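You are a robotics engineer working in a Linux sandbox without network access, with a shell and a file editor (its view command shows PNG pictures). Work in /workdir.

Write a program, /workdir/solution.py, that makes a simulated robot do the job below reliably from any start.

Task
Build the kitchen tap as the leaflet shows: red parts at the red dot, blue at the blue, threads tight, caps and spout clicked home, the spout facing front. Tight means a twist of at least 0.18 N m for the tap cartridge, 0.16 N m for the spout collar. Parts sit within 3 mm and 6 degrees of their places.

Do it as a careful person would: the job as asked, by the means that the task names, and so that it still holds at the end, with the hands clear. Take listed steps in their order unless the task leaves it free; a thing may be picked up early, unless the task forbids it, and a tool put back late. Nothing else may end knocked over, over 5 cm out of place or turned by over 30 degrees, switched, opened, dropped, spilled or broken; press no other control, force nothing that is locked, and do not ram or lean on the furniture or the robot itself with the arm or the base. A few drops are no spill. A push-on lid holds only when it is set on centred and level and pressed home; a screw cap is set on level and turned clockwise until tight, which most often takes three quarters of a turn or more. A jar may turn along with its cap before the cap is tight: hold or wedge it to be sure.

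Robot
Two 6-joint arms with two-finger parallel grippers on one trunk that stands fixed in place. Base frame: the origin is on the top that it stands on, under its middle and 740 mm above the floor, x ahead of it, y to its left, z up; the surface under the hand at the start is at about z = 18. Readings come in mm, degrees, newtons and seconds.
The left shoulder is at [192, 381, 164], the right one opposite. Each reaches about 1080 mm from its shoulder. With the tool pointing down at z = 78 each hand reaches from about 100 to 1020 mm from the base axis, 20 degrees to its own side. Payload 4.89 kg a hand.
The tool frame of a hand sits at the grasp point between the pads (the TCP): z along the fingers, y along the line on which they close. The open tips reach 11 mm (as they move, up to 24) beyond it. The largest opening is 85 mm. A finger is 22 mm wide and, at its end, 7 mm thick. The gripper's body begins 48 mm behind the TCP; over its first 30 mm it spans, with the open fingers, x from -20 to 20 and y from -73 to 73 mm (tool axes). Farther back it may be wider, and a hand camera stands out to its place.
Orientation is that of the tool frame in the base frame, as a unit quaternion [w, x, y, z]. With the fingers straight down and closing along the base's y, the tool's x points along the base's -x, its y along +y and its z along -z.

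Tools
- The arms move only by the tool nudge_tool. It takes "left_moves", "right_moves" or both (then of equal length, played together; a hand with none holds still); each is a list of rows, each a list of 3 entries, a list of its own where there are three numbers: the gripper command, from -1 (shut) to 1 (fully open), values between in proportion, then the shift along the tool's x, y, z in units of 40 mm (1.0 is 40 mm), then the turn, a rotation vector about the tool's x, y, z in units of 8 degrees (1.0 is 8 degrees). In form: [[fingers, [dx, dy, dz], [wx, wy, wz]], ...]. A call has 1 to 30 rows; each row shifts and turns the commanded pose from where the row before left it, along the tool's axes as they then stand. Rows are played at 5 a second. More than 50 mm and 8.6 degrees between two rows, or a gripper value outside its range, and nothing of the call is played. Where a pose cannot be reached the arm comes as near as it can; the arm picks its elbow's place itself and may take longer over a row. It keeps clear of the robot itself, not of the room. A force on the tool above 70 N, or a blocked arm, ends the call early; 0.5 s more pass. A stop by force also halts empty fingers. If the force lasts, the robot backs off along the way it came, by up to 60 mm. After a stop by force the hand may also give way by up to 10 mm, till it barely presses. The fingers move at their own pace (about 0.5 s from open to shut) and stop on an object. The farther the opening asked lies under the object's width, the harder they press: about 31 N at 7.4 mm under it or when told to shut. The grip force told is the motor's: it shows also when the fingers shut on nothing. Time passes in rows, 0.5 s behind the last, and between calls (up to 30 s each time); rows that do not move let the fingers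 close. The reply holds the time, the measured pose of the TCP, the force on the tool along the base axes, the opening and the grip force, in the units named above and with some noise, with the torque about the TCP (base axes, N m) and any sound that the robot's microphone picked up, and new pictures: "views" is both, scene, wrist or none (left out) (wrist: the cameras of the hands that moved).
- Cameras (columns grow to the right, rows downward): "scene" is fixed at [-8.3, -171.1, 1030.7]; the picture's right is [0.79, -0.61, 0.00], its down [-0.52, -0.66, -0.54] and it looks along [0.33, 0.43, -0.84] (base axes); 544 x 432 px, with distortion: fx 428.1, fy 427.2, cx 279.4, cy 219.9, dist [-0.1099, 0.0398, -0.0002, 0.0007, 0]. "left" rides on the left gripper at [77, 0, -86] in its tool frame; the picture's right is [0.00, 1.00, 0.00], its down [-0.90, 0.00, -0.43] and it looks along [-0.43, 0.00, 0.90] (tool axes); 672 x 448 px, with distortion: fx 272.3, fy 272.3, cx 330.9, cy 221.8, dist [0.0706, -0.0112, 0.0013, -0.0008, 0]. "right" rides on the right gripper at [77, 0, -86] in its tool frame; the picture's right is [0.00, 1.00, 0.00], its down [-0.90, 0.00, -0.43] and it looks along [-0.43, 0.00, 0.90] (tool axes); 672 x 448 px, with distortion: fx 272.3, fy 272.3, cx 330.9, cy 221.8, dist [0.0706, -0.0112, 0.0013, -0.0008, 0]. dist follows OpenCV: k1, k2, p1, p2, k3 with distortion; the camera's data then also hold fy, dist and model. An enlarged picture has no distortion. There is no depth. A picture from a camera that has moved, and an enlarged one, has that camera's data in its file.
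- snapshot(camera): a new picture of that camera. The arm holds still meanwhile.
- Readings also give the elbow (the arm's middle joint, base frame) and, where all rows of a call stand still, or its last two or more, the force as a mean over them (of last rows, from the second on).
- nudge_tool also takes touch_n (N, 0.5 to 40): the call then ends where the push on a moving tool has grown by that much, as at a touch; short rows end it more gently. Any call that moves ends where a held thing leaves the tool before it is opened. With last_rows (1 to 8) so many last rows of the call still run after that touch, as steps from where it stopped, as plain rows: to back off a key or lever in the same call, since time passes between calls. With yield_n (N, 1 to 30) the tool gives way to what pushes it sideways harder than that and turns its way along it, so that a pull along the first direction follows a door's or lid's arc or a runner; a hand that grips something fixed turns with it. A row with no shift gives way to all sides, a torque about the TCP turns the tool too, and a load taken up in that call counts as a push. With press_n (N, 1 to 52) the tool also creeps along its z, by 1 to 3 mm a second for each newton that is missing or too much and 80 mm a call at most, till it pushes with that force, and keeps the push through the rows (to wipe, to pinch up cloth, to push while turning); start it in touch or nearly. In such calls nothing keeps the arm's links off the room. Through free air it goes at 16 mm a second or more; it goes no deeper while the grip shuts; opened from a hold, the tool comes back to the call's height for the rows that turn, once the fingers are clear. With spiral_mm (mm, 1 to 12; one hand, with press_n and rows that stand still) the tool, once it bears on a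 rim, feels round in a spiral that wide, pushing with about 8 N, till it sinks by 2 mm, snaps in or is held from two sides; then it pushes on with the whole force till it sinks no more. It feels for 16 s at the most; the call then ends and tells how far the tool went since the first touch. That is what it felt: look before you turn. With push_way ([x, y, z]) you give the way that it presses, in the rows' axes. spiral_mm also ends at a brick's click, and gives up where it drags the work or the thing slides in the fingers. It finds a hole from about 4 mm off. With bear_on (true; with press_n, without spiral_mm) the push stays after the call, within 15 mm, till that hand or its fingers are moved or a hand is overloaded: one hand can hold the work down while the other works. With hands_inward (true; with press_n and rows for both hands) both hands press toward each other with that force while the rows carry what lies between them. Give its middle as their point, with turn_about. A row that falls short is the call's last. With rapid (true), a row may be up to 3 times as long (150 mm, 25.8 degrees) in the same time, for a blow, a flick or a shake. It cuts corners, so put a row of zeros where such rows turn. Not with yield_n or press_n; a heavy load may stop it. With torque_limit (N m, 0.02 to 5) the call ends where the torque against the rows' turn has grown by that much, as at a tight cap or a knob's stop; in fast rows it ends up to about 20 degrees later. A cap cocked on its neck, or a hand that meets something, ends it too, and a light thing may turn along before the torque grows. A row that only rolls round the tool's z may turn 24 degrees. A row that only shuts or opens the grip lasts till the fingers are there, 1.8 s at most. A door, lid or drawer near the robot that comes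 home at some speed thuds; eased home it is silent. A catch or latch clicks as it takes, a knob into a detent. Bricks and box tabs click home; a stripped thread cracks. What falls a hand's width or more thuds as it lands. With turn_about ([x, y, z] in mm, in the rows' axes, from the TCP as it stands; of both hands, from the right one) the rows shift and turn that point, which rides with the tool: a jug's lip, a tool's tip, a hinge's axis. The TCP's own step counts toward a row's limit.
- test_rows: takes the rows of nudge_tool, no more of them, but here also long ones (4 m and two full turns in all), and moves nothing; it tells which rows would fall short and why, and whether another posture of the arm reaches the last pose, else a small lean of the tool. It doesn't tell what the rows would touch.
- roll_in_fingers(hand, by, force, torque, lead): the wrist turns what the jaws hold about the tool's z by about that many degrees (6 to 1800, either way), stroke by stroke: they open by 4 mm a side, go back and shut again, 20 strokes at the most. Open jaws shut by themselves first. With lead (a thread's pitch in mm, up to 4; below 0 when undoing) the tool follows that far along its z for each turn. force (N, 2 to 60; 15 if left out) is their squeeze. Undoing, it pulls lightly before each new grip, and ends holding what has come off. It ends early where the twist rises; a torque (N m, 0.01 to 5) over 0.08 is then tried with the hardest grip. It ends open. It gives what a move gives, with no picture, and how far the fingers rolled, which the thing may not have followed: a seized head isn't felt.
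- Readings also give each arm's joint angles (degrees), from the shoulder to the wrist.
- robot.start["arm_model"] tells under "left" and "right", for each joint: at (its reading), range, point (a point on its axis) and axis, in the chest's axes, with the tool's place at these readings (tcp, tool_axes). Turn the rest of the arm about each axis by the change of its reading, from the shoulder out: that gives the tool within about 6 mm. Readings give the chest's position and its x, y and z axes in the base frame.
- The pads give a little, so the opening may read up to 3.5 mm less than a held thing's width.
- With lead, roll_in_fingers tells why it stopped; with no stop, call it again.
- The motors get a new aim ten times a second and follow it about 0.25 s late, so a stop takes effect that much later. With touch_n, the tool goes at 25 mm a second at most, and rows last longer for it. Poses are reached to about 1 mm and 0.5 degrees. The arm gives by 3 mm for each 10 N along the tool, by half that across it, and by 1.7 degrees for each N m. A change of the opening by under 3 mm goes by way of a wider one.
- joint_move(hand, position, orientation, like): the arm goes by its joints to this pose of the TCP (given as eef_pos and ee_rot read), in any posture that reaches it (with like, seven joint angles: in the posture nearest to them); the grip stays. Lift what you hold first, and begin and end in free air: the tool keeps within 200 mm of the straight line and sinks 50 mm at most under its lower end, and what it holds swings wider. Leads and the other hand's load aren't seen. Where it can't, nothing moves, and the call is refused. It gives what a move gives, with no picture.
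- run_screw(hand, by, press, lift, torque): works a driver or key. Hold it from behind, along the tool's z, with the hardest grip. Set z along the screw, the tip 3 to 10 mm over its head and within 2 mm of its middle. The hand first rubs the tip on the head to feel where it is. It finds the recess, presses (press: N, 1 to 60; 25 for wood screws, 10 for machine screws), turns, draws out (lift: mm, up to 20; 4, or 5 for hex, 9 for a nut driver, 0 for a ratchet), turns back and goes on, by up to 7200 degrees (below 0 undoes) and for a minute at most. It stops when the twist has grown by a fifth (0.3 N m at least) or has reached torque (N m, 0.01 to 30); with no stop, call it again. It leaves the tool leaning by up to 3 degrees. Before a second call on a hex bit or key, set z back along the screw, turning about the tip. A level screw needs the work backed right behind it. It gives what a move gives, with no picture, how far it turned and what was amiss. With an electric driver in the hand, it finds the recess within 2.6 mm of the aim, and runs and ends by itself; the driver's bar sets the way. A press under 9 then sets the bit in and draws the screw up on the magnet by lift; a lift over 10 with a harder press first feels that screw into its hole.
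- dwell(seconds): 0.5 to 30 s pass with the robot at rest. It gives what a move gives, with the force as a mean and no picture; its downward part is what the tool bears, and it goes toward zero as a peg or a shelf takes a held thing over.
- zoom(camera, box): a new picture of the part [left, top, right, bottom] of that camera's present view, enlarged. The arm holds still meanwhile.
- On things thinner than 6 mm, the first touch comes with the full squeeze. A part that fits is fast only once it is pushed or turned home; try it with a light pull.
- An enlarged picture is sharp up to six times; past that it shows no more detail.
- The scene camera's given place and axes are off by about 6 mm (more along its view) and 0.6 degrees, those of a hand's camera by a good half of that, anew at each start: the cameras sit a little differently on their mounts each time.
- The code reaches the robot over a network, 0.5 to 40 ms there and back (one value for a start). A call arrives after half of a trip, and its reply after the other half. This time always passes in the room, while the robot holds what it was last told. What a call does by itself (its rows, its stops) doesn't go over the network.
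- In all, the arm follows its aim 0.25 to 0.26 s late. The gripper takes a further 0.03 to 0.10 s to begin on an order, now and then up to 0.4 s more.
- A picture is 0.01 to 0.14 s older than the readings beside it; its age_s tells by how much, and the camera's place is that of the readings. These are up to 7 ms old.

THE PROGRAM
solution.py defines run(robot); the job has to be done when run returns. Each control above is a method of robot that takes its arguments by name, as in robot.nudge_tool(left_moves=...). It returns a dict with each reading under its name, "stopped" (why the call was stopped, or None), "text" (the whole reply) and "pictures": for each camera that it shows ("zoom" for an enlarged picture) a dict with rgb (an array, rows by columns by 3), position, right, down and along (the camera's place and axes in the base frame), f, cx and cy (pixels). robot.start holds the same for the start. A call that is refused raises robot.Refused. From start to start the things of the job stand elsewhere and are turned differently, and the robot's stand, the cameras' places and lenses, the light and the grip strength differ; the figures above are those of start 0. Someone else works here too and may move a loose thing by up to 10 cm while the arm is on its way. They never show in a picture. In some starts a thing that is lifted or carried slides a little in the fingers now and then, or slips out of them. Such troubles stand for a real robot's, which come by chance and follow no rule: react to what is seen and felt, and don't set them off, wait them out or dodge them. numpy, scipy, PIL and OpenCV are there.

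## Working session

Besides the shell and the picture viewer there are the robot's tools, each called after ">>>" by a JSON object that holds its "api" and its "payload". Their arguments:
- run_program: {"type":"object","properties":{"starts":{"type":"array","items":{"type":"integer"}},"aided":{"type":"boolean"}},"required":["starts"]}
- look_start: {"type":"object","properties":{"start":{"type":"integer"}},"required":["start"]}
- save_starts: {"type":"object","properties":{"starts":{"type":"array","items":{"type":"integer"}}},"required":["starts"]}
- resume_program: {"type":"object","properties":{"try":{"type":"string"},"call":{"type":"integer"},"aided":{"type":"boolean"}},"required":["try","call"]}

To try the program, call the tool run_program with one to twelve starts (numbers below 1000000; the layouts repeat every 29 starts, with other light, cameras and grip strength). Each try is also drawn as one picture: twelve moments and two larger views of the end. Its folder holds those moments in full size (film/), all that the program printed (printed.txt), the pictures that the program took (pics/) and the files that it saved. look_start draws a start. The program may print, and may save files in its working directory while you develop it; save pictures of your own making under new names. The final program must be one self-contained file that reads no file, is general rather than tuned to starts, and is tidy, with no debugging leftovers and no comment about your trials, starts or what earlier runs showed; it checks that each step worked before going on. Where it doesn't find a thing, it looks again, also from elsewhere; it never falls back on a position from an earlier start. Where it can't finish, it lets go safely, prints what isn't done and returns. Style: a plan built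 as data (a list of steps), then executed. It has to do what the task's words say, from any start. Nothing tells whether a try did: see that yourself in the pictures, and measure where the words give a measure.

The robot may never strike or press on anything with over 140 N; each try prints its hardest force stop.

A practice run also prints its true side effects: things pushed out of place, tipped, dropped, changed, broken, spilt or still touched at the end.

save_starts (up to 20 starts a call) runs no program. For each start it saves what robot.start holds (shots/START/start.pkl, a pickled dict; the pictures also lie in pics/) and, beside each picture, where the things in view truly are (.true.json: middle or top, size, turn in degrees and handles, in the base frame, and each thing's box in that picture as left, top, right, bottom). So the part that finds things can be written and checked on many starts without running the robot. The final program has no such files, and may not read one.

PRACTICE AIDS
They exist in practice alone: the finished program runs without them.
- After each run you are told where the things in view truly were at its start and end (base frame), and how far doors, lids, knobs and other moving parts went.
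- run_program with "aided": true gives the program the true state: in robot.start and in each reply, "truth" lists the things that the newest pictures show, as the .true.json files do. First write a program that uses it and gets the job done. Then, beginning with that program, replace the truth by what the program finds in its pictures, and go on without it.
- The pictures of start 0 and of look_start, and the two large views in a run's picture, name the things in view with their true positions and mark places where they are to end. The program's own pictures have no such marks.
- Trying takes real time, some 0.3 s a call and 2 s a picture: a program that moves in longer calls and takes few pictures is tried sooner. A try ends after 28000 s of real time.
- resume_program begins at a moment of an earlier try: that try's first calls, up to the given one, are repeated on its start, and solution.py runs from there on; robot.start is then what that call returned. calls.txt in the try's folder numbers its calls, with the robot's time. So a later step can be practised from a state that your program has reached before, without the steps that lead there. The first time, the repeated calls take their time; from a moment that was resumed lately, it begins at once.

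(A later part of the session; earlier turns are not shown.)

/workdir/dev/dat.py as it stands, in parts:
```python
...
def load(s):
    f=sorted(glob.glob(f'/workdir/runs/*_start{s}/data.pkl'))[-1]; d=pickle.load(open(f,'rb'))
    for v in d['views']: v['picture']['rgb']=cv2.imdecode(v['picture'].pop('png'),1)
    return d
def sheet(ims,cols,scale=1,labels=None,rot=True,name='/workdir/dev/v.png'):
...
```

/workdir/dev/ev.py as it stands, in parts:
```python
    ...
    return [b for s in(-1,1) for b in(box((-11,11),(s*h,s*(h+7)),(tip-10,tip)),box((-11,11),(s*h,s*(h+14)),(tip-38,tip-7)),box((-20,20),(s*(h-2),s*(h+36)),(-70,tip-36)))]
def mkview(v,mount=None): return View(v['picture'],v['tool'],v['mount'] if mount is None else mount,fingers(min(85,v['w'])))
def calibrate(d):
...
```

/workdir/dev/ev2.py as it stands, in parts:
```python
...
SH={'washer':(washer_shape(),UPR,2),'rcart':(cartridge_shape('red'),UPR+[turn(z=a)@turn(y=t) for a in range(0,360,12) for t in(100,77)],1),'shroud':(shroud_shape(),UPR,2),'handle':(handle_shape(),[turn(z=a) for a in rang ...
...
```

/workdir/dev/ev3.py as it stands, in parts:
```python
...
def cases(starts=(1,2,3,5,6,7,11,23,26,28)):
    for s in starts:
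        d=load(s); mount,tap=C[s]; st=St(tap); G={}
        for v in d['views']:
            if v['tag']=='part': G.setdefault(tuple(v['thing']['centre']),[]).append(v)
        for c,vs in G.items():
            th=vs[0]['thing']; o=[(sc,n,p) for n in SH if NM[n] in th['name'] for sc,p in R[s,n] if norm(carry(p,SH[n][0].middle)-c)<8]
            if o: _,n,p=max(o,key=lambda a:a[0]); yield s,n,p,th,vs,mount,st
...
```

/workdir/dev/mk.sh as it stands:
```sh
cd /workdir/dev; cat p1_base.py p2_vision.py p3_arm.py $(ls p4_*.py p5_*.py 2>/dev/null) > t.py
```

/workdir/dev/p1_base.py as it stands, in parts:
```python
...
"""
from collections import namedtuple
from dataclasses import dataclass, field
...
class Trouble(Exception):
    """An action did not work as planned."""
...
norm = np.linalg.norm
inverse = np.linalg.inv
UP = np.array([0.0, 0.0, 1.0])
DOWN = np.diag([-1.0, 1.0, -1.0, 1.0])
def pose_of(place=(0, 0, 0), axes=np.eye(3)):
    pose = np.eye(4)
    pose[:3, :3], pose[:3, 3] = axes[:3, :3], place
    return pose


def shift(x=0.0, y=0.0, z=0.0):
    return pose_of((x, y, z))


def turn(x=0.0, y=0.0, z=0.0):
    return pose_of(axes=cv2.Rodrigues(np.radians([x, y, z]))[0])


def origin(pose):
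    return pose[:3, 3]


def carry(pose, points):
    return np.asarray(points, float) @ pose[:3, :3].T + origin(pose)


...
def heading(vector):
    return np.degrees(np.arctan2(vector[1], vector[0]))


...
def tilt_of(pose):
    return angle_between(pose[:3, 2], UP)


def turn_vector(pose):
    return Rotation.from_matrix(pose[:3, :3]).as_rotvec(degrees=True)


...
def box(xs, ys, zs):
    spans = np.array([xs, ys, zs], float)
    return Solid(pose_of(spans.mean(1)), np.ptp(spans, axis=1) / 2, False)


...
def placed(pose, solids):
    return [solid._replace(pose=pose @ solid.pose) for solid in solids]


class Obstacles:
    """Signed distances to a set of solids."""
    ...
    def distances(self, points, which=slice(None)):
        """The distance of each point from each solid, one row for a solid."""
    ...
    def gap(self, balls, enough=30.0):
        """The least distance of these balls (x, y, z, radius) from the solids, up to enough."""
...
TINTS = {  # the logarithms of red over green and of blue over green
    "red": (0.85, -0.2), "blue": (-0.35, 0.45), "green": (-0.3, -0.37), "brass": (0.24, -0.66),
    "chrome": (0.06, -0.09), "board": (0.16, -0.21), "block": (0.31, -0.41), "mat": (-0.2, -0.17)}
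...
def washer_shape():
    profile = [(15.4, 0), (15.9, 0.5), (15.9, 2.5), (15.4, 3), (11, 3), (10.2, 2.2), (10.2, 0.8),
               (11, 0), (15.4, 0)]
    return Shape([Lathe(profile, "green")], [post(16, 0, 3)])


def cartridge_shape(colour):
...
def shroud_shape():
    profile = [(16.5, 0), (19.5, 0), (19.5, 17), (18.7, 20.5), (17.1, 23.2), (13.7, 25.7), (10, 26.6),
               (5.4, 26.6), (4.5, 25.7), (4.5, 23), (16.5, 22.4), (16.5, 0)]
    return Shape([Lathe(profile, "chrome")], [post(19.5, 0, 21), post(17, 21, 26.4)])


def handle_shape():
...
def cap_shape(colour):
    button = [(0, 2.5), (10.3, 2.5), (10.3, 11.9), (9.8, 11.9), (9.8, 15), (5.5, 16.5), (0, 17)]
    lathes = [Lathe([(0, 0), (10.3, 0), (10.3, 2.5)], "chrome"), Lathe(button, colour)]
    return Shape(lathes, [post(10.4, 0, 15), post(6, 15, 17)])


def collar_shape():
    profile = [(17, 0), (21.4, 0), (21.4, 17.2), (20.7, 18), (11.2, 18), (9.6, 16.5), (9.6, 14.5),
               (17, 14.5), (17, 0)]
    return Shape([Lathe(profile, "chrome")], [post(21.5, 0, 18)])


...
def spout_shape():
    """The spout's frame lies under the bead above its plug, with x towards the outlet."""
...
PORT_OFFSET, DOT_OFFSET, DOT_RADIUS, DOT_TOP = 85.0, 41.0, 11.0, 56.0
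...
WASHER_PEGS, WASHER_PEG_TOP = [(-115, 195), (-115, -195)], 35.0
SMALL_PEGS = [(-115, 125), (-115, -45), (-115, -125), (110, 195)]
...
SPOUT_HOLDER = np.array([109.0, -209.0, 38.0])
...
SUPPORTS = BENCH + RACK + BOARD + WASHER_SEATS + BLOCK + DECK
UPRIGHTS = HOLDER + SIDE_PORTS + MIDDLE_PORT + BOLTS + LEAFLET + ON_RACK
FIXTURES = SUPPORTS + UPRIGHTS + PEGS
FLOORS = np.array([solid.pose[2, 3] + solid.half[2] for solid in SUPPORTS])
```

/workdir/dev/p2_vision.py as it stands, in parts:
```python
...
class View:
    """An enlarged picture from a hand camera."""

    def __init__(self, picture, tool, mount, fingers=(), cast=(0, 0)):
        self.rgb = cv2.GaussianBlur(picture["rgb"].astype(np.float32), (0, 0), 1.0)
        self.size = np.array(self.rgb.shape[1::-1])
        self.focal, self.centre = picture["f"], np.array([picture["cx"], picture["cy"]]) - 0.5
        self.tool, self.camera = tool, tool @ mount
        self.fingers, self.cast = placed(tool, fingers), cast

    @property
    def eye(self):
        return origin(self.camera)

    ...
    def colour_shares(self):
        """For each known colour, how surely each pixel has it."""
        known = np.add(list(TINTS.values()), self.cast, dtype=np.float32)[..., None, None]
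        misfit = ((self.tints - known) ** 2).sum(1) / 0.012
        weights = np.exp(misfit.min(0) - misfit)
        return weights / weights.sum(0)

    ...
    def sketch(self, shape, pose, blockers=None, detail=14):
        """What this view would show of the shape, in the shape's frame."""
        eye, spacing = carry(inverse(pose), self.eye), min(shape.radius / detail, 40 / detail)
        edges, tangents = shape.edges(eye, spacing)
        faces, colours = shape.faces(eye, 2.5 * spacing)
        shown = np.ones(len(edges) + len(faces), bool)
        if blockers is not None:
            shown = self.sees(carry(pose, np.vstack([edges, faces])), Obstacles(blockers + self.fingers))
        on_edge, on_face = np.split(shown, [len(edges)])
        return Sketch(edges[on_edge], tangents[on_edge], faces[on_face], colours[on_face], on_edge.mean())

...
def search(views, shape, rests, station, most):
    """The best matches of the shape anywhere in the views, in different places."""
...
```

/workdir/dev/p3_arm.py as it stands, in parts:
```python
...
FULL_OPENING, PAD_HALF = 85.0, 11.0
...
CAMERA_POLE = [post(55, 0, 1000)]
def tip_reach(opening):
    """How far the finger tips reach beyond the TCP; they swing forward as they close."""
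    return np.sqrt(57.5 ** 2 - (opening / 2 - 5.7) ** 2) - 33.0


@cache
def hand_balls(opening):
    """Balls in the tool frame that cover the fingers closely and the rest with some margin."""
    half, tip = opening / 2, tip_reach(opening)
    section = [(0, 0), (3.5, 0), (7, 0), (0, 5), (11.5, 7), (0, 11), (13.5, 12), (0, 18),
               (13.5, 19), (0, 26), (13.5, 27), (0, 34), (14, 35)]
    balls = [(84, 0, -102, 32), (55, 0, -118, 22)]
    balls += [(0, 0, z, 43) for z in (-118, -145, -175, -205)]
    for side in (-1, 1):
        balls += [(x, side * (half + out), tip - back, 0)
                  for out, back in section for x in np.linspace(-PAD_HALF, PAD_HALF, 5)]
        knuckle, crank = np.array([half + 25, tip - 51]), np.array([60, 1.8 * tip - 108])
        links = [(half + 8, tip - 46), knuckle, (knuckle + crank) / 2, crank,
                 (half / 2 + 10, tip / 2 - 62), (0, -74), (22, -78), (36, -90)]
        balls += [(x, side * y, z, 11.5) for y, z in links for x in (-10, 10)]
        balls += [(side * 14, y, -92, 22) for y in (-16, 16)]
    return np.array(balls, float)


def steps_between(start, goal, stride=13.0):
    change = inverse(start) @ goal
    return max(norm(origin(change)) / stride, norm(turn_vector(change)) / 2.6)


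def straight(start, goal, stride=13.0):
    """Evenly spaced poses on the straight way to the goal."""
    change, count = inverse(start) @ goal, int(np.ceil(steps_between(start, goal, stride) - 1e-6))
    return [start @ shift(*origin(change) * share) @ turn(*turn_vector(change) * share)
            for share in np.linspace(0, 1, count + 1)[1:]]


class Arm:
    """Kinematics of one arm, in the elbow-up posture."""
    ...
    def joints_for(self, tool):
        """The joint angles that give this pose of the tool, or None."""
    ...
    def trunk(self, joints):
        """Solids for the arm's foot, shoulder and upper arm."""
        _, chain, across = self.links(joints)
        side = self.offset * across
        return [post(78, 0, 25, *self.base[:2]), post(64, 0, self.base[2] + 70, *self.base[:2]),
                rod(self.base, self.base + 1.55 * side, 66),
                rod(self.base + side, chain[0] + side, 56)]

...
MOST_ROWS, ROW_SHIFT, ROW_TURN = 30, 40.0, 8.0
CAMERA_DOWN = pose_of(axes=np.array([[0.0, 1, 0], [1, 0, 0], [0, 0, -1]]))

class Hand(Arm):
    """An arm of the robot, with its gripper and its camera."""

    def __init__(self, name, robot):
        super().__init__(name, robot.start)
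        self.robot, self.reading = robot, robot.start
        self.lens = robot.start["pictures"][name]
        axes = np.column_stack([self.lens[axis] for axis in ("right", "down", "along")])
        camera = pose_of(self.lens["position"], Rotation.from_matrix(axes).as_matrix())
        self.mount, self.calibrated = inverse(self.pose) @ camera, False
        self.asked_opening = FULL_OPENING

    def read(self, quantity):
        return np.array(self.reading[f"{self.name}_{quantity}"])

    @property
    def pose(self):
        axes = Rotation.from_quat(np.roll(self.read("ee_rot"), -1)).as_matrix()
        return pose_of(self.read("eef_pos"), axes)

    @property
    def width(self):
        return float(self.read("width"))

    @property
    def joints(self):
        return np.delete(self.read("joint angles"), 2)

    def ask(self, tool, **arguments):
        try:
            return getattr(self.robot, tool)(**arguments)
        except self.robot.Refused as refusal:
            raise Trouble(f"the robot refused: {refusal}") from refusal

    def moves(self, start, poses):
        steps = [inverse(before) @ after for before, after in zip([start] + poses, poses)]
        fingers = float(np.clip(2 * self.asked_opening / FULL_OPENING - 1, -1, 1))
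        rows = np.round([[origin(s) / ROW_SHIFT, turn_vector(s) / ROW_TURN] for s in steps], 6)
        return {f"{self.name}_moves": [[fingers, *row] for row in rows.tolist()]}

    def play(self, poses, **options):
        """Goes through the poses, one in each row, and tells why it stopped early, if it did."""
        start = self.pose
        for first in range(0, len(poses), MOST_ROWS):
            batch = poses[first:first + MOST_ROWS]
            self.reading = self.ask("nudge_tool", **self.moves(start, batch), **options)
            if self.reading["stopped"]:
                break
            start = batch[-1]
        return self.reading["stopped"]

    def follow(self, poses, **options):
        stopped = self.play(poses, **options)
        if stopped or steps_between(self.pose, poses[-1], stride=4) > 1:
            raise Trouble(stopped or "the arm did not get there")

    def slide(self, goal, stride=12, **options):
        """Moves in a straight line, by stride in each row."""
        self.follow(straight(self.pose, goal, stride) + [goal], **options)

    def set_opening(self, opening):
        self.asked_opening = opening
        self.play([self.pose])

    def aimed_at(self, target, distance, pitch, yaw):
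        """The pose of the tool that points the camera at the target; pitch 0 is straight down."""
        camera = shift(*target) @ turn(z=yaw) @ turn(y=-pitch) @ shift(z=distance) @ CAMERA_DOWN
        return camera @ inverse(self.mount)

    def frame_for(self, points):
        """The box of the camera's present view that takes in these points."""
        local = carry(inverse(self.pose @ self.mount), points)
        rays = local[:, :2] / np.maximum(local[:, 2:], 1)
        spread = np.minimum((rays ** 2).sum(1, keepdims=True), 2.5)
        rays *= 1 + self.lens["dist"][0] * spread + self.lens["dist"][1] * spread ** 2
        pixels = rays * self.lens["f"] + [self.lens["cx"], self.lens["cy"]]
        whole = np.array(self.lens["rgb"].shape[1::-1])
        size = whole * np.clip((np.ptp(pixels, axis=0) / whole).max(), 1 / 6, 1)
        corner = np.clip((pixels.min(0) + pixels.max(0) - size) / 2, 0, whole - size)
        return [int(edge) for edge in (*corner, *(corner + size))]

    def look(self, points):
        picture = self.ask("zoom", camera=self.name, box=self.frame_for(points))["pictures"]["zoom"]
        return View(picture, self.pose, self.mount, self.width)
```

```bash
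cd /workdir/dev; python3 - <<'E'
s=open('p3_arm.py').read()
i=s.index("class Hand(Arm):")
s=s[:i]+'''class Hand(Arm):
    """An arm of the robot, with its gripper and its camera."""

    def __init__(self, name, robot):
        super().__init__(name, robot.start)
        self.robot, self.reading = robot, robot.start
        self.lens = robot.start["pictures"][name]
        axes = np.column_stack([self.lens[axis] for axis in ("right", "down", "along")])
        camera = pose_of(self.lens["position"], Rotation.from_matrix(axes).as_matrix())
        self.mount = inverse(self.pose) @ camera
        self.aim, self.opening = self.pose, FULL_OPENING
        self.clicked = False

    def read(self, quantity):
        return np.array(self.reading[f"{self.name}_{quantity}"])

    @property
    def pose(self):
        axes = Rotation.from_quat(np.roll(self.read("ee_rot"), -1)).as_matrix()
        return pose_of(self.read("eef_pos"), axes)

    @property
    def width(self):
        return float(self.read("width"))

    @property
    def joints(self):
        return np.delete(self.read("joint angles"), 2)

    def ask(self, tool, **arguments):
        try:
            return getattr(self.robot, tool)(**arguments)
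        except self.robot.Refused as refusal:
            raise Trouble(f"the robot refused: {refusal}") from refusal

    def act(self, tool, **arguments):
        """Runs one of the robot's moving tools, and tells why it stopped early, if it did."""
        self.reading = self.ask(tool, **arguments)
        self.clicked |= bool(re.search("heard:.*(snap|click)", self.reading["text"]))
        return self.reading["stopped"]

    def moves(self, poses):
        steps = [inverse(before) @ after for before, after in zip([self.aim] + poses, poses)]
        fingers = float(np.clip(2 * self.opening / FULL_OPENING - 1, -1, 1))
        rows = np.round([[origin(s) / ROW_SHIFT, turn_vector(s) / ROW_TURN] for s in steps], 6)
        return {f"{self.name}_moves": [[fingers, *row] for row in rows.tolist()]}

    def reaches(self, poses):
        """Whether the robot finds the way through these poses within its reach."""
        stride = int(np.ceil(len(poses) / MOST_ROWS))
        return "fall short" not in self.ask("test_rows", **self.moves(poses[::-stride][::-1]))["text"]

    def follow(self, poses, **options):
        """Goes through the poses, one in each row."""
        for first in range(0, len(poses), MOST_ROWS):
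            batch = poses[first:first + MOST_ROWS]
            stopped = self.act("nudge_tool", **self.moves(batch), **options)
            self.aim = batch[-1]
            if stopped or steps_between(self.pose, self.aim) > 1:
                self.aim = self.pose
                raise Trouble(stopped or "the arm did not get there")

    def slide(self, goal, touch):
        """Moves slowly in a straight line, unless something pushes back with touch newtons."""
        self.follow(straight(self.aim, goal, stride=6) + [goal], touch_n=touch)

    def settle(self, goal):
        """Makes a short move as exactly as the arm can."""
        self.aim = goal
        quaternion = np.roll(Rotation.from_matrix(goal[:3, :3]).as_quat(), 1)
        stopped = self.act("joint_move", hand=self.name, position=origin(goal).tolist(),
                           orientation=quaternion.tolist(), like=self.read("joint angles").tolist())
        self.act("dwell", seconds=0.5)
        if stopped:
            self.aim = self.pose
            raise Trouble(stopped)

    def set_opening(self, opening):
        self.opening = opening
        self.follow([self.aim])

    def press(self, force, way=-UP, **options):
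        """Creeps along the way until the tool bears with this force and goes no farther."""
        for _ in range(4):
            before = origin(self.pose)
            self.act("nudge_tool", **self.moves([self.aim] * 6), press_n=force,
                     push_way=(way @ self.pose[:3, :3]).tolist(), **options)
            self.aim = self.pose
            if options or self.reading["stopped"] or (origin(self.pose) - before) @ way < 0.4:
                break

    def roll(self, pitch, torque):
        """Turns what the fingers hold clockwise for a while, and tells whether it became tight."""
        stopped = self.act("roll_in_fingers", hand=self.name, by=1800, lead=pitch, torque=torque)
        self.aim, self.opening = self.pose, self.width
        return "rose to the torque" in (stopped or "")

    def aimed_at(self, target, distance, pitch, yaw):
        """The pose of the tool that points the camera at the target; pitch 0 is straight down."""
        camera = shift(*target) @ turn(z=yaw) @ turn(y=-pitch) @ shift(z=distance) @ CAMERA_DOWN
        return camera @ inverse(self.mount)

    def frame_for(self, points):
        """The box of the camera's present view that takes in these points."""
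        local = carry(inverse(self.pose @ self.mount), points)
        rays = local[:, :2] / np.maximum(local[:, 2:], 1)
        spread = np.minimum((rays ** 2).sum(1, keepdims=True), 2.5)
        rays *= 1 + self.lens["dist"][0] * spread + self.lens["dist"][1] * spread ** 2
        pixels = rays * self.lens["f"] + [self.lens["cx"], self.lens["cy"]]
        whole = np.array(self.lens["rgb"].shape[1::-1])
        size = whole * np.clip((np.ptp(pixels, axis=0) / whole).max(), 1 / 6, 1)
        corner = np.clip((pixels.min(0) + pixels.max(0) - size) / 2, 0, whole - size)
        return [int(edge) for edge in (*corner, *(corner + size))]

    def look(self, points):
        picture = self.ask("zoom", camera=self.name, box=self.frame_for(points))["pictures"]["zoom"]
        own = placed(self.pose, finger_solids(self.width)) + self.trunk(self.joints)
        return View(picture, self.pose, self.mount, own)
'''
s=s.replace('''@cache
def hand_balls''','''def finger_solids(opening):
    """Boxes in the tool frame that cover what the fingers hide from the camera."""
    half, tip = opening / 2, tip_reach(opening)
    pieces = [(PAD_HALF, 0, 7, tip - 10, tip), (PAD_HALF, 0, 14, tip - 38, tip - 7),
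              (20, -2, 36, -70, tip - 36)]
    return [box((-x, x), (side * (half + inner), side * (half + outer)), zs)
            for x, inner, outer, *zs in pieces for side in (-1, 1)]


@cache
def hand_balls''')
open('p3_arm.py','w').write(s)
s=open('p2_vision.py').read()
s=s.replace("def __init__(self, picture, tool, mount, fingers=(), cast=(0, 0)):","def __init__(self, picture, tool, mount, arm_solids):")
s=s.replace("""        self.tool, self.camera = tool, tool @ mount
        self.fingers, self.cast = placed(tool, fingers), cast
""","""        self.tool, self.camera, self.arm_solids = tool, tool @ mount, arm_solids
""")
s=s.replace("known = np.add(list(TINTS.values()), self.cast, dtype=np.float32)[..., None, None]","known = np.array(list(TINTS.values()), np.float32)[..., None, None]")
s=s.replace("Obstacles(blockers + self.fingers)","Obstacles(blockers + self.arm_solids)")
open('p2_vision.py','w').write(s)
s=open('p1_base.py').read()
s=s.replace("from collections import namedtuple","import re\nfrom collections import namedtuple")
open('p1_base.py','w').write(s)
s=open('ev.py').read()
s=s.replace("fingers(min(85,v['w'])))","placed(v['tool'],finger_solids(min(85,v['w'])))+ARM.trunk(v['joints']))").replace("def mkview","ARM=Arm('left',pickle.load(open('/workdir/shots/0/start.pkl','rb')))\ndef mkview")
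open('ev.py','w').write(s)
E
cat > p4_parts.py <<'E'


# ---------------------------------------------------------------------------------------------
# The parts, and what is known of the work station
# ---------------------------------------------------------------------------------------------

ALL_ROUND = range(0, 360, 15)
UPRIGHT = [np.eye(4)]
TOPPLED = [turn(y=180)] + [turn(z=yaw) @ turn(y=90) for yaw in range(0, 360, 20)]

# Where the pads may close on a part: the width there, the heights between which they should
# touch, the lowest height for their tips, and the directions that the hand's camera may face.
Band = namedtuple("Band", "width low high tips yaws x", defaults=(ALL_ROUND, 0))
Thread = namedtuple("Thread", "pitch torque")


@dataclass(frozen=True, eq=False)
class Kind:
    """A kind of part. Its heights on the tap: just clear of it, pushed on, and fully home."""
    name: str
    shape: Shape
    bands: list
    entry: float
    seat: float
    home: float
    rests: list  # how it usually lies
    odd_rests: list  # how it may lie after a fall
    yaws: tuple = ALL_ROUND  # how it may be turned on the tap
    push: float = 6.0
    squeeze: float = 8.0
    thread: Thread = None


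def cartridge_kind(colour):
    lying = [turn(z=yaw) @ turn(y=tilt) for yaw in range(0, 360, 12) for tilt in (100, 77)]
    return Kind(f"{colour} cartridge", cartridge_shape(colour), [Band(23, 35, 42, 34)],
                entry=103, seat=90.4, home=83, rests=UPRIGHT + lying, odd_rests=[],
                thread=Thread(pitch=2, torque=0.26))


def cap_kind(colour):
    return Kind(f"{colour} cap", cap_shape(colour), [Band(20.5, 5, 12, 3.5)],
                entry=159, seat=145.5, home=145.5, rests=UPRIGHT, odd_rests=TOPPLED, push=14)


WASHER = Kind("washer", washer_shape(), [Band(31.6, 0.5, 2.5, -2.5)],
              entry=104.1, seat=104.1, home=100, rests=UPRIGHT, odd_rests=[], push=3, squeeze=5)
SHROUD = Kind("shroud", shroud_shape(), [Band(39, 8, 17, 6.5)],
              entry=159, seat=103.6, home=103.6, rests=UPRIGHT, odd_rests=TOPPLED)
HANDLE = Kind("handle", handle_shape(), [Band(58, 6, 12, 3.5, range(0, 360, 90))],
              entry=159, seat=130, home=130, rests=[turn(z=yaw) for yaw in range(0, 90, 10)],
              odd_rests=[], yaws=range(45, 360, 90))
COLLAR = Kind("collar", collar_shape(), [Band(41.5, 9, 17, 7.5)],
              entry=108, seat=100.3, home=94, rests=UPRIGHT, odd_rests=TOPPLED,
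              thread=Thread(pitch=1.5, torque=0.24))
SPOUT = Kind("spout", spout_shape(), [Band(21, 140, 160, 136, [0], x=6)],
             entry=146, seat=112, home=112, rests=[], odd_rests=[], yaws=[180], push=16)
CARTRIDGE = {colour: cartridge_kind(colour) for colour in ("red", "blue")}
CAP = {colour: cap_kind(colour) for colour in ("red", "blue")}
PORTS = {"red": PORT_OFFSET, "blue": -PORT_OFFSET, "middle": 0.0}

# A kind comes before those that could be mistaken for a piece of it.
SEARCH_ORDER = [*CARTRIDGE.values(), COLLAR, HANDLE, WASHER, SHROUD, *CAP.values()]


@dataclass(eq=False)
class Part:
    kind: Kind
    pose: np.ndarray

    @property
    def middle(self):
        return carry(self.pose, self.kind.shape.middle)

    @property
    def bottom(self):
        return carry(self.pose, self.kind.shape.hull)[:, 2].min()

    def surroundings(self, margin):
        """The corners of a space round the part."""
        return self.middle + np.vstack([np.eye(3), -np.eye(3)]) * (self.kind.shape.radius + margin)


class Station:
    """Where the tap stands, which parts lie loose, and which are on the tap."""

    def __init__(self, tap):
        self.tap, self.loose, self.built = tap, [], {}

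    def on_port(self, port, height):
        return self.tap @ shift(0, PORTS[port], height)

    def solids(self, without=None):
        parts = [part for part in [*self.loose, *self.built.values()] if part is not without]
        return (placed(self.tap, FIXTURES) + CAMERA_POLE
                + [solid for part in parts for solid in placed(part.pose, part.kind.shape.solids)])

    def may_rest(self, places, floor):
        """At which of these places the middle of a part could be that lies on this floor."""
        x, y, _ = carry(inverse(self.tap), places).T
        over = Obstacles(placed(self.tap, SUPPORTS)).distances(places * [1, 1, 0] + (floor + 2) * UP)
        free = Obstacles(placed(self.tap, UPRIGHTS)).distances(places).min(0) > 5
        return free & (abs(over.min(0) - 2) < 1.5) & (abs(y) < 480) & (x > -400) & (x < 260)

    def floor_under(self, part):
        return FLOORS[np.argmin(abs(FLOORS - part.bottom))]


# ---------------------------------------------------------------------------------------------
# Planning how to take a part and how to set it on the tap
# ---------------------------------------------------------------------------------------------

LEANS = (0, 10, 20, 30, 40, 50, 60, 75, 90, 100)
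HOVER = 80.0  # how far the hand stands back from a part to look at it
LEAST_GAP, GOOD_GAP = 1.2, 6.0
RELEASE_PLAY = 9.0  # how much the fingers open to let go

Hold = namedtuple("Hold", "cost band tool")
Grasp = namedtuple("Grasp", "cost band tool opening")
Placing = namedtuple("Placing", "cost tool")


def holds(band, leans):
    """Poses of the tool in the part's frame in which the pads cover the band well."""
    line = np.linspace((0, 0, band.low), (0, 0, band.high), 7)
    for lean, overhang in product(leans, (11, 7, 3, 0, -3, -6, -9)):
        side = -1 if lean < 0 else 1
        tips = shift(side * overhang, 0, band.tips) @ turn(y=lean) @ DOWN @ shift(side * PAD_HALF)
        x, _, z = carry(inverse(tips), line).T
        cover = np.clip(np.minimum(PAD_HALF - abs(x), -z) / 4, 0, 1).mean()
        if cover > 0.55:
            yield Hold(20 * (1 - cover) + abs(x.mean()) / 2, band,
                       shift(band.x) @ tips @ shift(z=-tip_reach(band.width)))


def lean_cost(tool):
    lean = 180 - tilt_of(tool)
    return lean / 10 + (lean / 15) ** 2


class Planner:
    """Weighs poses of the hand among the solids round it."""

    def __init__(self, arm, solids):
        self.arm, self.obstacles = arm, Obstacles(solids)

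    def strain(self, tool):
        """A cost that favours an upright hand and an unturned wrist."""
        joints = self.arm.joints_for(tool)
        return np.inf if joints is None else lean_cost(tool) + abs(joints[5]) / 60

    def crowding(self, stations):
        """A cost that grows as the hand, in these (pose, opening), comes closer to things."""
        least = GOOD_GAP
        for tool, opening in stations:
            least = min(least, self.arm.gap(tool, hand_balls(opening), self.obstacles))
            if least < LEAST_GAP:
                return np.inf
        return 2 * (GOOD_GAP - least)

    def placing(self, seats, held, width, rise):
        """The best pose of the tool that puts the held part on one of the seats, from above."""
        tools = [seat @ inverse(held) for seat in seats]
        best = Placing(np.inf, None)
        for strain, tool in sorted(zip(map(self.strain, tools), tools), key=lambda pair: pair[0]):
            if strain + 2 >= best.cost:
                break
            cost = strain + self.crowding((shift(z=up) @ tool, width + RELEASE_PLAY)
                                          for up in np.linspace(3, rise + HOVER, 4))
            best = min(best, Placing(cost, tool), key=lambda placing: placing.cost)
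        return best

    def grasp(self, part, seats, allowed):
        """The best allowed way to take the part so that it can be put on one of the seats."""
        kind, tilt = part.kind, round(tilt_of(part.pose))
        leans = {side * lean for lean in (*LEANS, tilt) for side in (-1, 1)}
        options = [(hold, part.pose @ turn(z=yaw) @ hold.tool)
                   for band in kind.bands for hold in holds(band, leans) for yaw in band.yaws]
        placings, best = {}, Grasp(np.inf, None, None, None)
        for hold, tool in sorted(options, key=lambda option: option[0].cost + lean_cost(option[1])):
            width, cost = hold.band.width, hold.cost + self.strain(tool)
            if tilt_of(tool) < 115 or cost + lean_cost(hold.tool) >= best.cost:
                continue
            ways = [tool, tool @ shift(z=-25), tool @ shift(z=-50), tool @ shift(z=-HOVER)]
            lifts = [(shift(z=up) @ tool, width) for up in (0, 30, 60)]
            crowding, opening = min(
                (extra + self.crowding([(pose, width + play) for pose in ways] + lifts), width + play)
                for play, extra in ((13, 0), (7, 5)))
            if cost + crowding < best.cost and id(hold) not in placings:
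                placings[id(hold)] = self.placing(seats, inverse(hold.tool), width, kind.entry - kind.seat)
            if cost + crowding < best.cost:
                cost += crowding + placings[id(hold)].cost
                if cost < best.cost and allowed(tool):
                    best = Grasp(cost, hold.band, tool, opening)
        if best.tool is None:
            raise Trouble(f"there is no way to take the {kind.name}")
        return best
E
sh mk.sh; cat > ev4.py <<'E'
from ev import *
L=pickle.load(open('layouts.pkl','rb'))
def station(s):
    l=L[s]; off=round([t for t in l if t['name']=='tap spout'][0]['centre'][1]+11,-1); st=Station(shift(348,240+off))
    for t in l:
        k=t['name'].split()[-1]; col='red' if t['centre'][1]>240+off else 'blue'
        kind=dict(cartridge=CARTRIDGE[col],shroud=SHROUD,handle=HANDLE,cap=CAP[col],collar=COLLAR).get(k)
        if not kind: continue
        R=turn(z=t['yaw'])@turn(y=t['tilt'])
        if t['tilt']>2:
            c=[p for (ss,n),v in SV.items() if ss==s for sc,p in v[:1] if k[:4] in n and norm(carry(p,kind.shape.middle)-t['centre'])<6]
            if k=='cartridge' and c: R=pose_of(axes=c[0])
            elif k!='cartridge':
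                peg=min((carry(st.tap,(*p,30)) for p in SMALL_PEGS),key=lambda p:norm(p-t['centre'])); a=heading(t['centre']-peg); R=turn(z=a)@turn(y=t['tilt'])@turn(z=t['yaw']-a)
        st.loose.append(Part(kind,shift(*t['centre'])@R@shift(*-kind.shape.middle)))
    for p in WASHER_PEGS: st.loose.append(Part(WASHER,st.tap@shift(*p,35)))
    st.loose.append(Part(SPOUT,st.tap@shift(*SPOUT_HOLDER)@turn(z=-40)@turn(y=2.3)))
    return st
SV={**pickle.load(open('/tmp/sv1.pkl','rb')),**pickle.load(open('/tmp/sv7.pkl','rb'))}
if __name__=='__main__':
  for s in range(29):
    st=station(s); o=''; T=time.time()
    for nm in('washer','cartridge','shroud','handle','cap','collar','spout'):
        ps=sorted([p for p in st.loose if p.kind.name.endswith(nm)],key=lambda p:-p.middle[1])
        for p,port in zip(ps,('red','blue') if nm not in('collar','spout') else ('middle',)):
            k=p.kind; seats=[st.on_port(port,k.seat)@turn(z=y) for y in k.yaws]; t0=time.time(); pl=Planner(ARM,st.solids(p))
            try:
                g=pl.grasp(p,seats,lambda t:True); ln=180-tilt_of(inverse(p.pose)@g.tool)
                if g.cost>12 or ln>1: o+=f" {nm[:4]}(r{norm((p.middle-ARM.base)[:2]):.0f} c{g.cost:.0f} b{ln:.0f} t{180-tilt_of(g.tool):.0f} p{g.opening-g.band.width:.0f} g{ARM.gap(g.tool,hand_balls(g.opening),pl.obstacles):.1f})"
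            except Trouble as e: o+=f' {nm}:NONE{p.middle.round()}'
            st.loose.remove(p); p.pose=st.on_port(port,k.home)@turn(z=k.yaws[0]); st.built[k,port]=p
    print(s,round(time.time()-T),o,flush=True)
E
OMP_NUM_THREADS=1 timeout 560 python3 - < ev4.py
```

```text
0 4  wash(r174 c27 b20 t20 p13 g8.0) cart(r166 c19 b20 t20 p13 g30.0) cap(r215 c17 b10 t10 p13 g3.9)
1 5  cart(r231 c66 b90 t15 p13 g2.9) hand(r172 c23 b20 t20 p13 g6.7) cap(r213 c17 b10 t10 p13 g3.9) cap(r227 c17 b10 t10 p13 g2.9)
2 4  cartridge:NONE[201. 758.  12.] shro(r189 c10 b10 t10 p13 g8.3) hand(r198 c21 b20 t20 p13 g4.4) cap(r219 c17 b10 t10 p13 g3.9)
3 4  wash(r174 c27 b20 t20 p13 g8.0) cart(r175 c14 b10 t10 p13 g30.0) hand(r261 c7 b6 t0 p13 g9.3) cap(r201 c17 b10 t10 p13 g3.9)
4 4  cart(r224 c12 b10 t10 p13 g12.4) cart(r175 c14 b10 t10 p13 g30.0) cap(r185 c19 b10 t10 p13 g3.8) coll(r183 c14 b10 t10 p13 g4.6)
5 4  wash(r174 c27 b20 t20 p13 g8.0) cart(r226 c12 b10 t10 p13 g19.9) cap(r213 c17 b10 t10 p13 g3.9) cap(r344 c12 b10 t10 p13 g6.5)
6 4  wash(r174 c27 b20 t20 p13 g3.7) cart(r136 c27 b30 t30 p13 g9.7) cap(r199 c19 b10 t10 p13 g2.4) coll(r228 c10 b10 t10 p13 g6.6)
7 4  wash(r177 c27 b20 t20 p13 g8.0) cap(r200 c17 b20 t8 p13 g5.0)
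8 5  cart(r148 c20 b20 t20 p13 g9.0) shro(r184 c11 b10 t10 p13 g6.3) hand(r209 c17 b10 t10 p13 g5.1)
9 4  wash(r174 c27 b20 t20 p13 g8.0) cart(r213 c12 b10 t10 p13 g30.0) cap(r226 c17 b10 t10 p13 g3.9)
10 5  cart(r387 c58 b90 t10 p13 g7.1) cart(r230 c12 b10 t10 p13 g27.3) hand(r445 c19 b10 t11 p13 g4.0) hand(r175 c21 b20 t20 p13 g6.7) cap(r227 c16 b10 t10 p13 g3.9) coll(r197 c10 b10 t10 p13 g9.7)
11 4  wash(r174 c27 b20 t20 p13 g8.0) cart(r253 c61 b90 t10 p13 g5.7) cart(r220 c12 b10 t10 p13 g23.7) cap(r190 c18 b10 t10 p13 g3.9) cap(r291 c12 b10 t14 p13 g6.8)
12 4  wash(r174 c27 b20 t20 p13 g8.0) shro(r217 c10 b10 t10 p13 g8.3)
13 4  cart(r154 c20 b20 t20 p13 g14.4) hand(r417 c13 b10 t10 p13 g6.8) hand(r161 c21 b20 t20 p13 g6.7) cap(r206 c15 b0 t22 p13 g4.5) coll(r197 c10 b10 t10 p13 g9.7)
14 3  wash(r174 c27 b20 t20 p13 g8.0) hand(r195 c16 b10 t10 p13 g6.8) cap(r207 c17 b10 t10 p13 g3.9)
15 3  hand(r174 c21 b20 t20 p13 g4.9) cap(r183 c23 b20 t20 p13 g3.8)
16 4  wash(r177 c27 b20 t20 p13 g8.0) cart(r223 c12 b10 t10 p13 g30.0) cart(r364 c12 b10 t10 p13 g12.9) cap(r212 c17 b10 t10 p13 g3.9)
17 4  handle:NONE[432. 497.  34.] hand(r168 c29 b30 t30 p13 g6.4) cap(r212 c12 b10 t13 p13 g7.0)
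18 3  wash(r177 c28 b20 t20 p13 g5.4) cap(r176 c32 b30 t30 p13 g3.8)
19 3  wash(r174 c27 b20 t20 p13 g8.0) cart(r327 c58 b90 t10 p13 g7.1) hand(r306 c7 b4 t1 p13 g8.1) coll(r224 c10 b10 t10 p13 g9.7)
20 3  wash(r177 c27 b20 t20 p13 g8.0) cart(r597 c61 b79 t29 p13 g1.6) handle:NONE[431. 151.  34.] hand(r341 c7 b2 t0 p13 g7.0) cap(r218 c17 b10 t10 p13 g3.9)
21 3  wash(r174 c27 b20 t20 p13 g8.0)
22 4  wash(r174 c48 b40 t40 p13 g3.1) cart(r414 c57 b90 t10 p13 g7.1) hand(r389 c14 b10 t10 p13 g4.1) cap(r184 c27 b20 t20 p13 g3.8) coll(r193 c13 b10 t10 p13 g5.2)
23 4  wash(r174 c27 b20 t20 p13 g8.0) cart(r280 c60 b90 t10 p13 g6.4) hand(r279 c12 b21 t3 p13 g9.1) cap(r212 c17 b10 t10 p13 g3.9) coll(r215 c10 b10 t10 p13 g9.7)
24 4  hand(r199 c15 b10 t10 p13 g6.8) cap(r197 c21 b30 t12 p13 g6.6) coll(r190 c10 b10 t10 p13 g9.7)
25 4  wash(r174 c27 b20 t20 p13 g8.0) hand(r306 c7 b5 t1 p13 g8.2) cap(r238 c13 b0 t0 p13 g3.9)
26 4  wash(r174 c27 b20 t20 p13 g8.0) cart(r180 c13 b10 t10 p13 g9.0) cartridge:NONE[323. -50.  18.] cap(r223 c16 b10 t10 p13 g3.9)
27 3  wash(r174 c27 b20 t20 p13 g8.0) cart(r200 c12 b10 t10 p13 g30.0) cap(r194 c17 b10 t10 p13 g3.9)
28 4  cartridge:NONE[334. 143.  20.] hand(r167 c28 b30 t30 p13 g6.4) cap(r194 c17 b10 t10 p13 g3.9)
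```

```bash
cd /workdir/dev; cat > /tmp/a.py <<'E'
from ev4 import *
for s,port in((2,'red'),(26,'blue'),(28,'blue'),(20,'blue'),(1,'red'),(11,'red')):
    st=station(s); p=[p for p in st.loose if p.kind.thread and tilt_of(p.pose)>40][0]; k=p.kind; pl=Planner(ARM,st.solids(p))
    print(s,carry(inverse(st.tap),origin(p.pose)),p.pose[:3,2],round(p.bottom,1))
    seats=[st.on_port(port,k.seat)@turn(z=y) for y in k.yaws]
    for band in (k.bands[0],Band(8,50,62,44.5)):
      o=''
      for lean in (-100,-90,-75,-60,-50,-40,-30,30,40,50,60,75,90,100):
        best=(-99,0);pc=None
        for h in holds(band,[lean]):
            pc=pl.placing(seats,inverse(h.tool),band.width,13).cost
            for y in range(0,360,15):
                tool=p.pose@turn(z=y)@h.tool
                if tilt_of(tool)>110: best=max(best,(ARM.gap(tool,hand_balls(band.width+7),pl.obstacles),h.cost))
        o+=f' {lean}:g{best[0]:.1f} h{best[1]:.0f} p{pc:.0f}'
      print('   ',o)
E
OMP_NUM_THREADS=1 timeout 560 python3 - < /tmp/a.py
```

```text
2 [-146.83  280.56   18.52] [-0.01  0.99 -0.17] -0.2
     -100:g5.1 h5 pinf -90:g4.4 h10 pinf -75:g-1.1 h10 p35 -60:g-3.1 h12 p24 -50:g-5.9 h10 p17 -40:g-8.1 h11 p12 -30:g-6.9 h12 p7 30:g-61.2 h12 p7 40:g-37.9 h11 p11 50:g-12.2 h10 p16 60:g-7.9 h12 p22 75:g-6.1 h10 p33 90:g-1.0 h10 p45 100:g-0.2 h5 p55
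     -100:g3.7 h2 pinf -90:g2.9 h5 pinf -75:g0.4 h6 p35 -60:g-1.5 h7 p23 -50:g-4.2 h3 p17 -40:g-2.5 h7 p12 -30:g-0.2 h8 p7 30:g-55.0 h8 p7 40:g-33.1 h7 p11 50:g-11.0 h3 p16 60:g-4.6 h7 p22 75:g-2.9 h6 p33 90:g-0.5 h5 p45 100:g0.3 h2 p54
26 [ -31.88 -253.42   10.33] [ 0.18 -0.96  0.21] -0.1
     -100:g-1.1 h5 pinf -90:g-1.8 h10 pinf -75:g-6.3 h10 p35 -60:g-15.2 h12 p22 -50:g-19.3 h10 p17 -40:g-18.8 h11 p11 -30:g-17.6 h13 p7 30:g-45.0 h13 p7 40:g-34.1 h11 p11 50:g-19.3 h10 p16 60:g-15.2 h12 p22 75:g-6.3 h10 p33 90:g-1.8 h10 p45 100:g-1.1 h5 pinf
     -100:g-2.3 h2 pinf -90:g-2.6 h5 pinf -75:g-8.8 h6 p35 -60:g-18.2 h2 p22 -50:g-17.3 h3 p17 -40:g-16.5 h6 p11 -30:g-19.1 h2 p7 30:g-43.1 h8 p7 40:g-24.9 h7 p11 50:g-17.3 h3 p16 60:g-18.2 h2 p22 75:g-8.8 h6 p33 90:g-2.6 h5 p45 100:g-2.3 h2 pinf
28 [ -15.45 -260.42    9.82] [ 0.04 -0.96  0.27] 0.2
     -100:g-0.3 h5 pinf -90:g0.4 h10 pinf -75:g-7.7 h10 p35 -60:g-19.3 h12 p24 -50:g-19.0 h10 p17 -40:g-20.6 h11 p12 -30:g-20.6 h12 p7 30:g-36.8 h12 p7 40:g-22.3 h11 p11 50:g-18.4 h10 p16 60:g-19.3 h12 p22 75:g-7.7 h10 p33 90:g0.4 h10 p45 100:g-0.3 h5 pinf
     -100:g-2.0 h2 pinf -90:g-3.9 h5 pinf -75:g-16.5 h6 p35 -60:g-18.1 h7 p23 -50:g-17.2 h3 p17 -40:g-19.4 h7 p12 -30:g-17.4 h2 p7 30:g-31.1 h8 p7 40:g-21.1 h2 p11 50:g-17.2 h3 p16 60:g-18.1 h7 p22 75:g-16.5 h6 p33 90:g-3.9 h5 p45 100:g-2.0 h2 p60
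20 [  51.05 -289.55   10.91] [-0.97  0.12  0.19] 0.0
     -100:g-14.8 h5 pinf -90:g-9.4 h10 pinf -75:g0.2 h10 p33 -60:g-2.4 h12 p22 -50:g-8.3 h10 p16 -40:g-11.0 h11 p11 -30:g-11.0 h12 p7 30:g-11.0 h12 p7 40:g-11.0 h11 p11 50:g-8.3 h10 p16 60:g-2.4 h12 p22 75:g1.8 h10 p33 90:g1.7 h10 p45 100:g-14.8 h5 pinf
     -100:g-7.5 h2 pinf -90:g-0.2 h5 pinf -75:g4.5 h6 p33 -60:g5.5 h7 p22 -50:g-0.4 h3 p16 -40:g-3.3 h7 p11 -30:g-3.5 h8 p7 30:g-3.5 h8 p7 40:g-3.3 h7 p11 50:g-0.4 h3 p16 60:g5.5 h7 p22 75:g8.3 h6 p33 90:g6.2 h5 p45 100:g-7.5 h2 p60
1 [-187.83  203.05   19.85] [-0.98 -0.03 -0.2 ] 0.0
     -100:g3.7 h5 pinf -90:g2.8 h10 pinf -75:g-2.6 h10 p35 -60:g-4.5 h12 p24 -50:g-6.3 h10 p17 -40:g-8.4 h11 p12 -30:g-99.0 h0 p7 30:g-99.0 h0 p7 40:g-42.9 h11 p11 50:g-15.5 h10 p16 60:g-4.5 h12 p22 75:g-2.6 h10 p33 90:g2.8 h10 p45 100:g3.7 h5 p55
     -100:g2.2 h2 pinf -90:g1.3 h5 pinf -75:g-1.1 h6 p35 -60:g-2.9 h7 p23 -50:g-5.5 h3 p17 -40:g-3.7 h7 p12 -30:g-99.0 h0 p7 30:g-99.0 h0 p7 40:g-38.1 h7 p11 50:g-14.5 h3 p16 60:g-2.9 h7 p22 75:g-1.1 h6 p33 90:g1.3 h5 p45 100:g2.2 h2 p54
11 [-76.18 283.53  18.07] [-0.05  0.99 -0.16] -0.2
     -100:g3.3 h5 pinf -90:g5.3 h10 pinf -75:g-0.2 h10 p35 -60:g-2.2 h12 p23 -50:g-5.0 h10 p17 -40:g-7.3 h11 p12 -30:g-6.1 h12 p7 30:g-59.3 h12 p7 40:g-35.7 h11 p11 50:g-8.6 h10 p16 60:g-4.6 h12 p22 75:g-0.2 h10 p33 90:g5.3 h10 p45 100:g3.3 h5 p56
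     -100:g2.6 h2 pinf -90:g3.8 h5 pinf -75:g1.2 h6 p35 -60:g-0.7 h7 p23 -50:g-3.5 h3 p17 -40:g-1.8 h7 p12 -30:g0.5 h8 p7 30:g-53.1 h8 p7 40:g-30.4 h7 p11 50:g-7.2 h3 p16 60:g-2.3 h7 p22 75:g1.2 h6 p33 90:g3.8 h5 p45 100:g2.6 h2 p55
```

```bash
cd /workdir/dev; cat > /tmp/a.py <<'E'
from ev3 import *
ims=[];lab=[]
for s,n,p,th,vs,mount,st in cases((2,26,28)):
    if 'cart' in n and th['tilt']>40:
        V=[mkview(v,mount) for v in vs]; m=fit(V,SH[n][0],p,(2,2,.4,6,6,6),st.blockers,floor=0,rounds=20)
        print(s,m.score,carry(inverse(st.tap),origin(m.pose)),m.pose[:3,2],carry(inverse(st.tap)@m.pose,(0,0,76)))
        for v in vs: ims.append(v['picture']['rgb']); lab.append(s)
sheet(ims,2,.9,lab)
E
OMP_NUM_THREADS=1 timeout 560 python3 - < /tmp/a.py
```

```text
2 0.8092244175071474 [-149.1   279.63   18.05] [-0.    0.99 -0.17] [-149.63  354.57    5.4 ]
26 0.8379204412212585 [ -31.62 -254.01   10.16] [ 0.18 -0.96  0.22] [ -17.48 -326.73   27.12]
28 0.8496799260022683 [ -14.58 -260.5     8.49] [ 0.04 -0.96  0.27] [ -11.47 -333.62   28.97]
```

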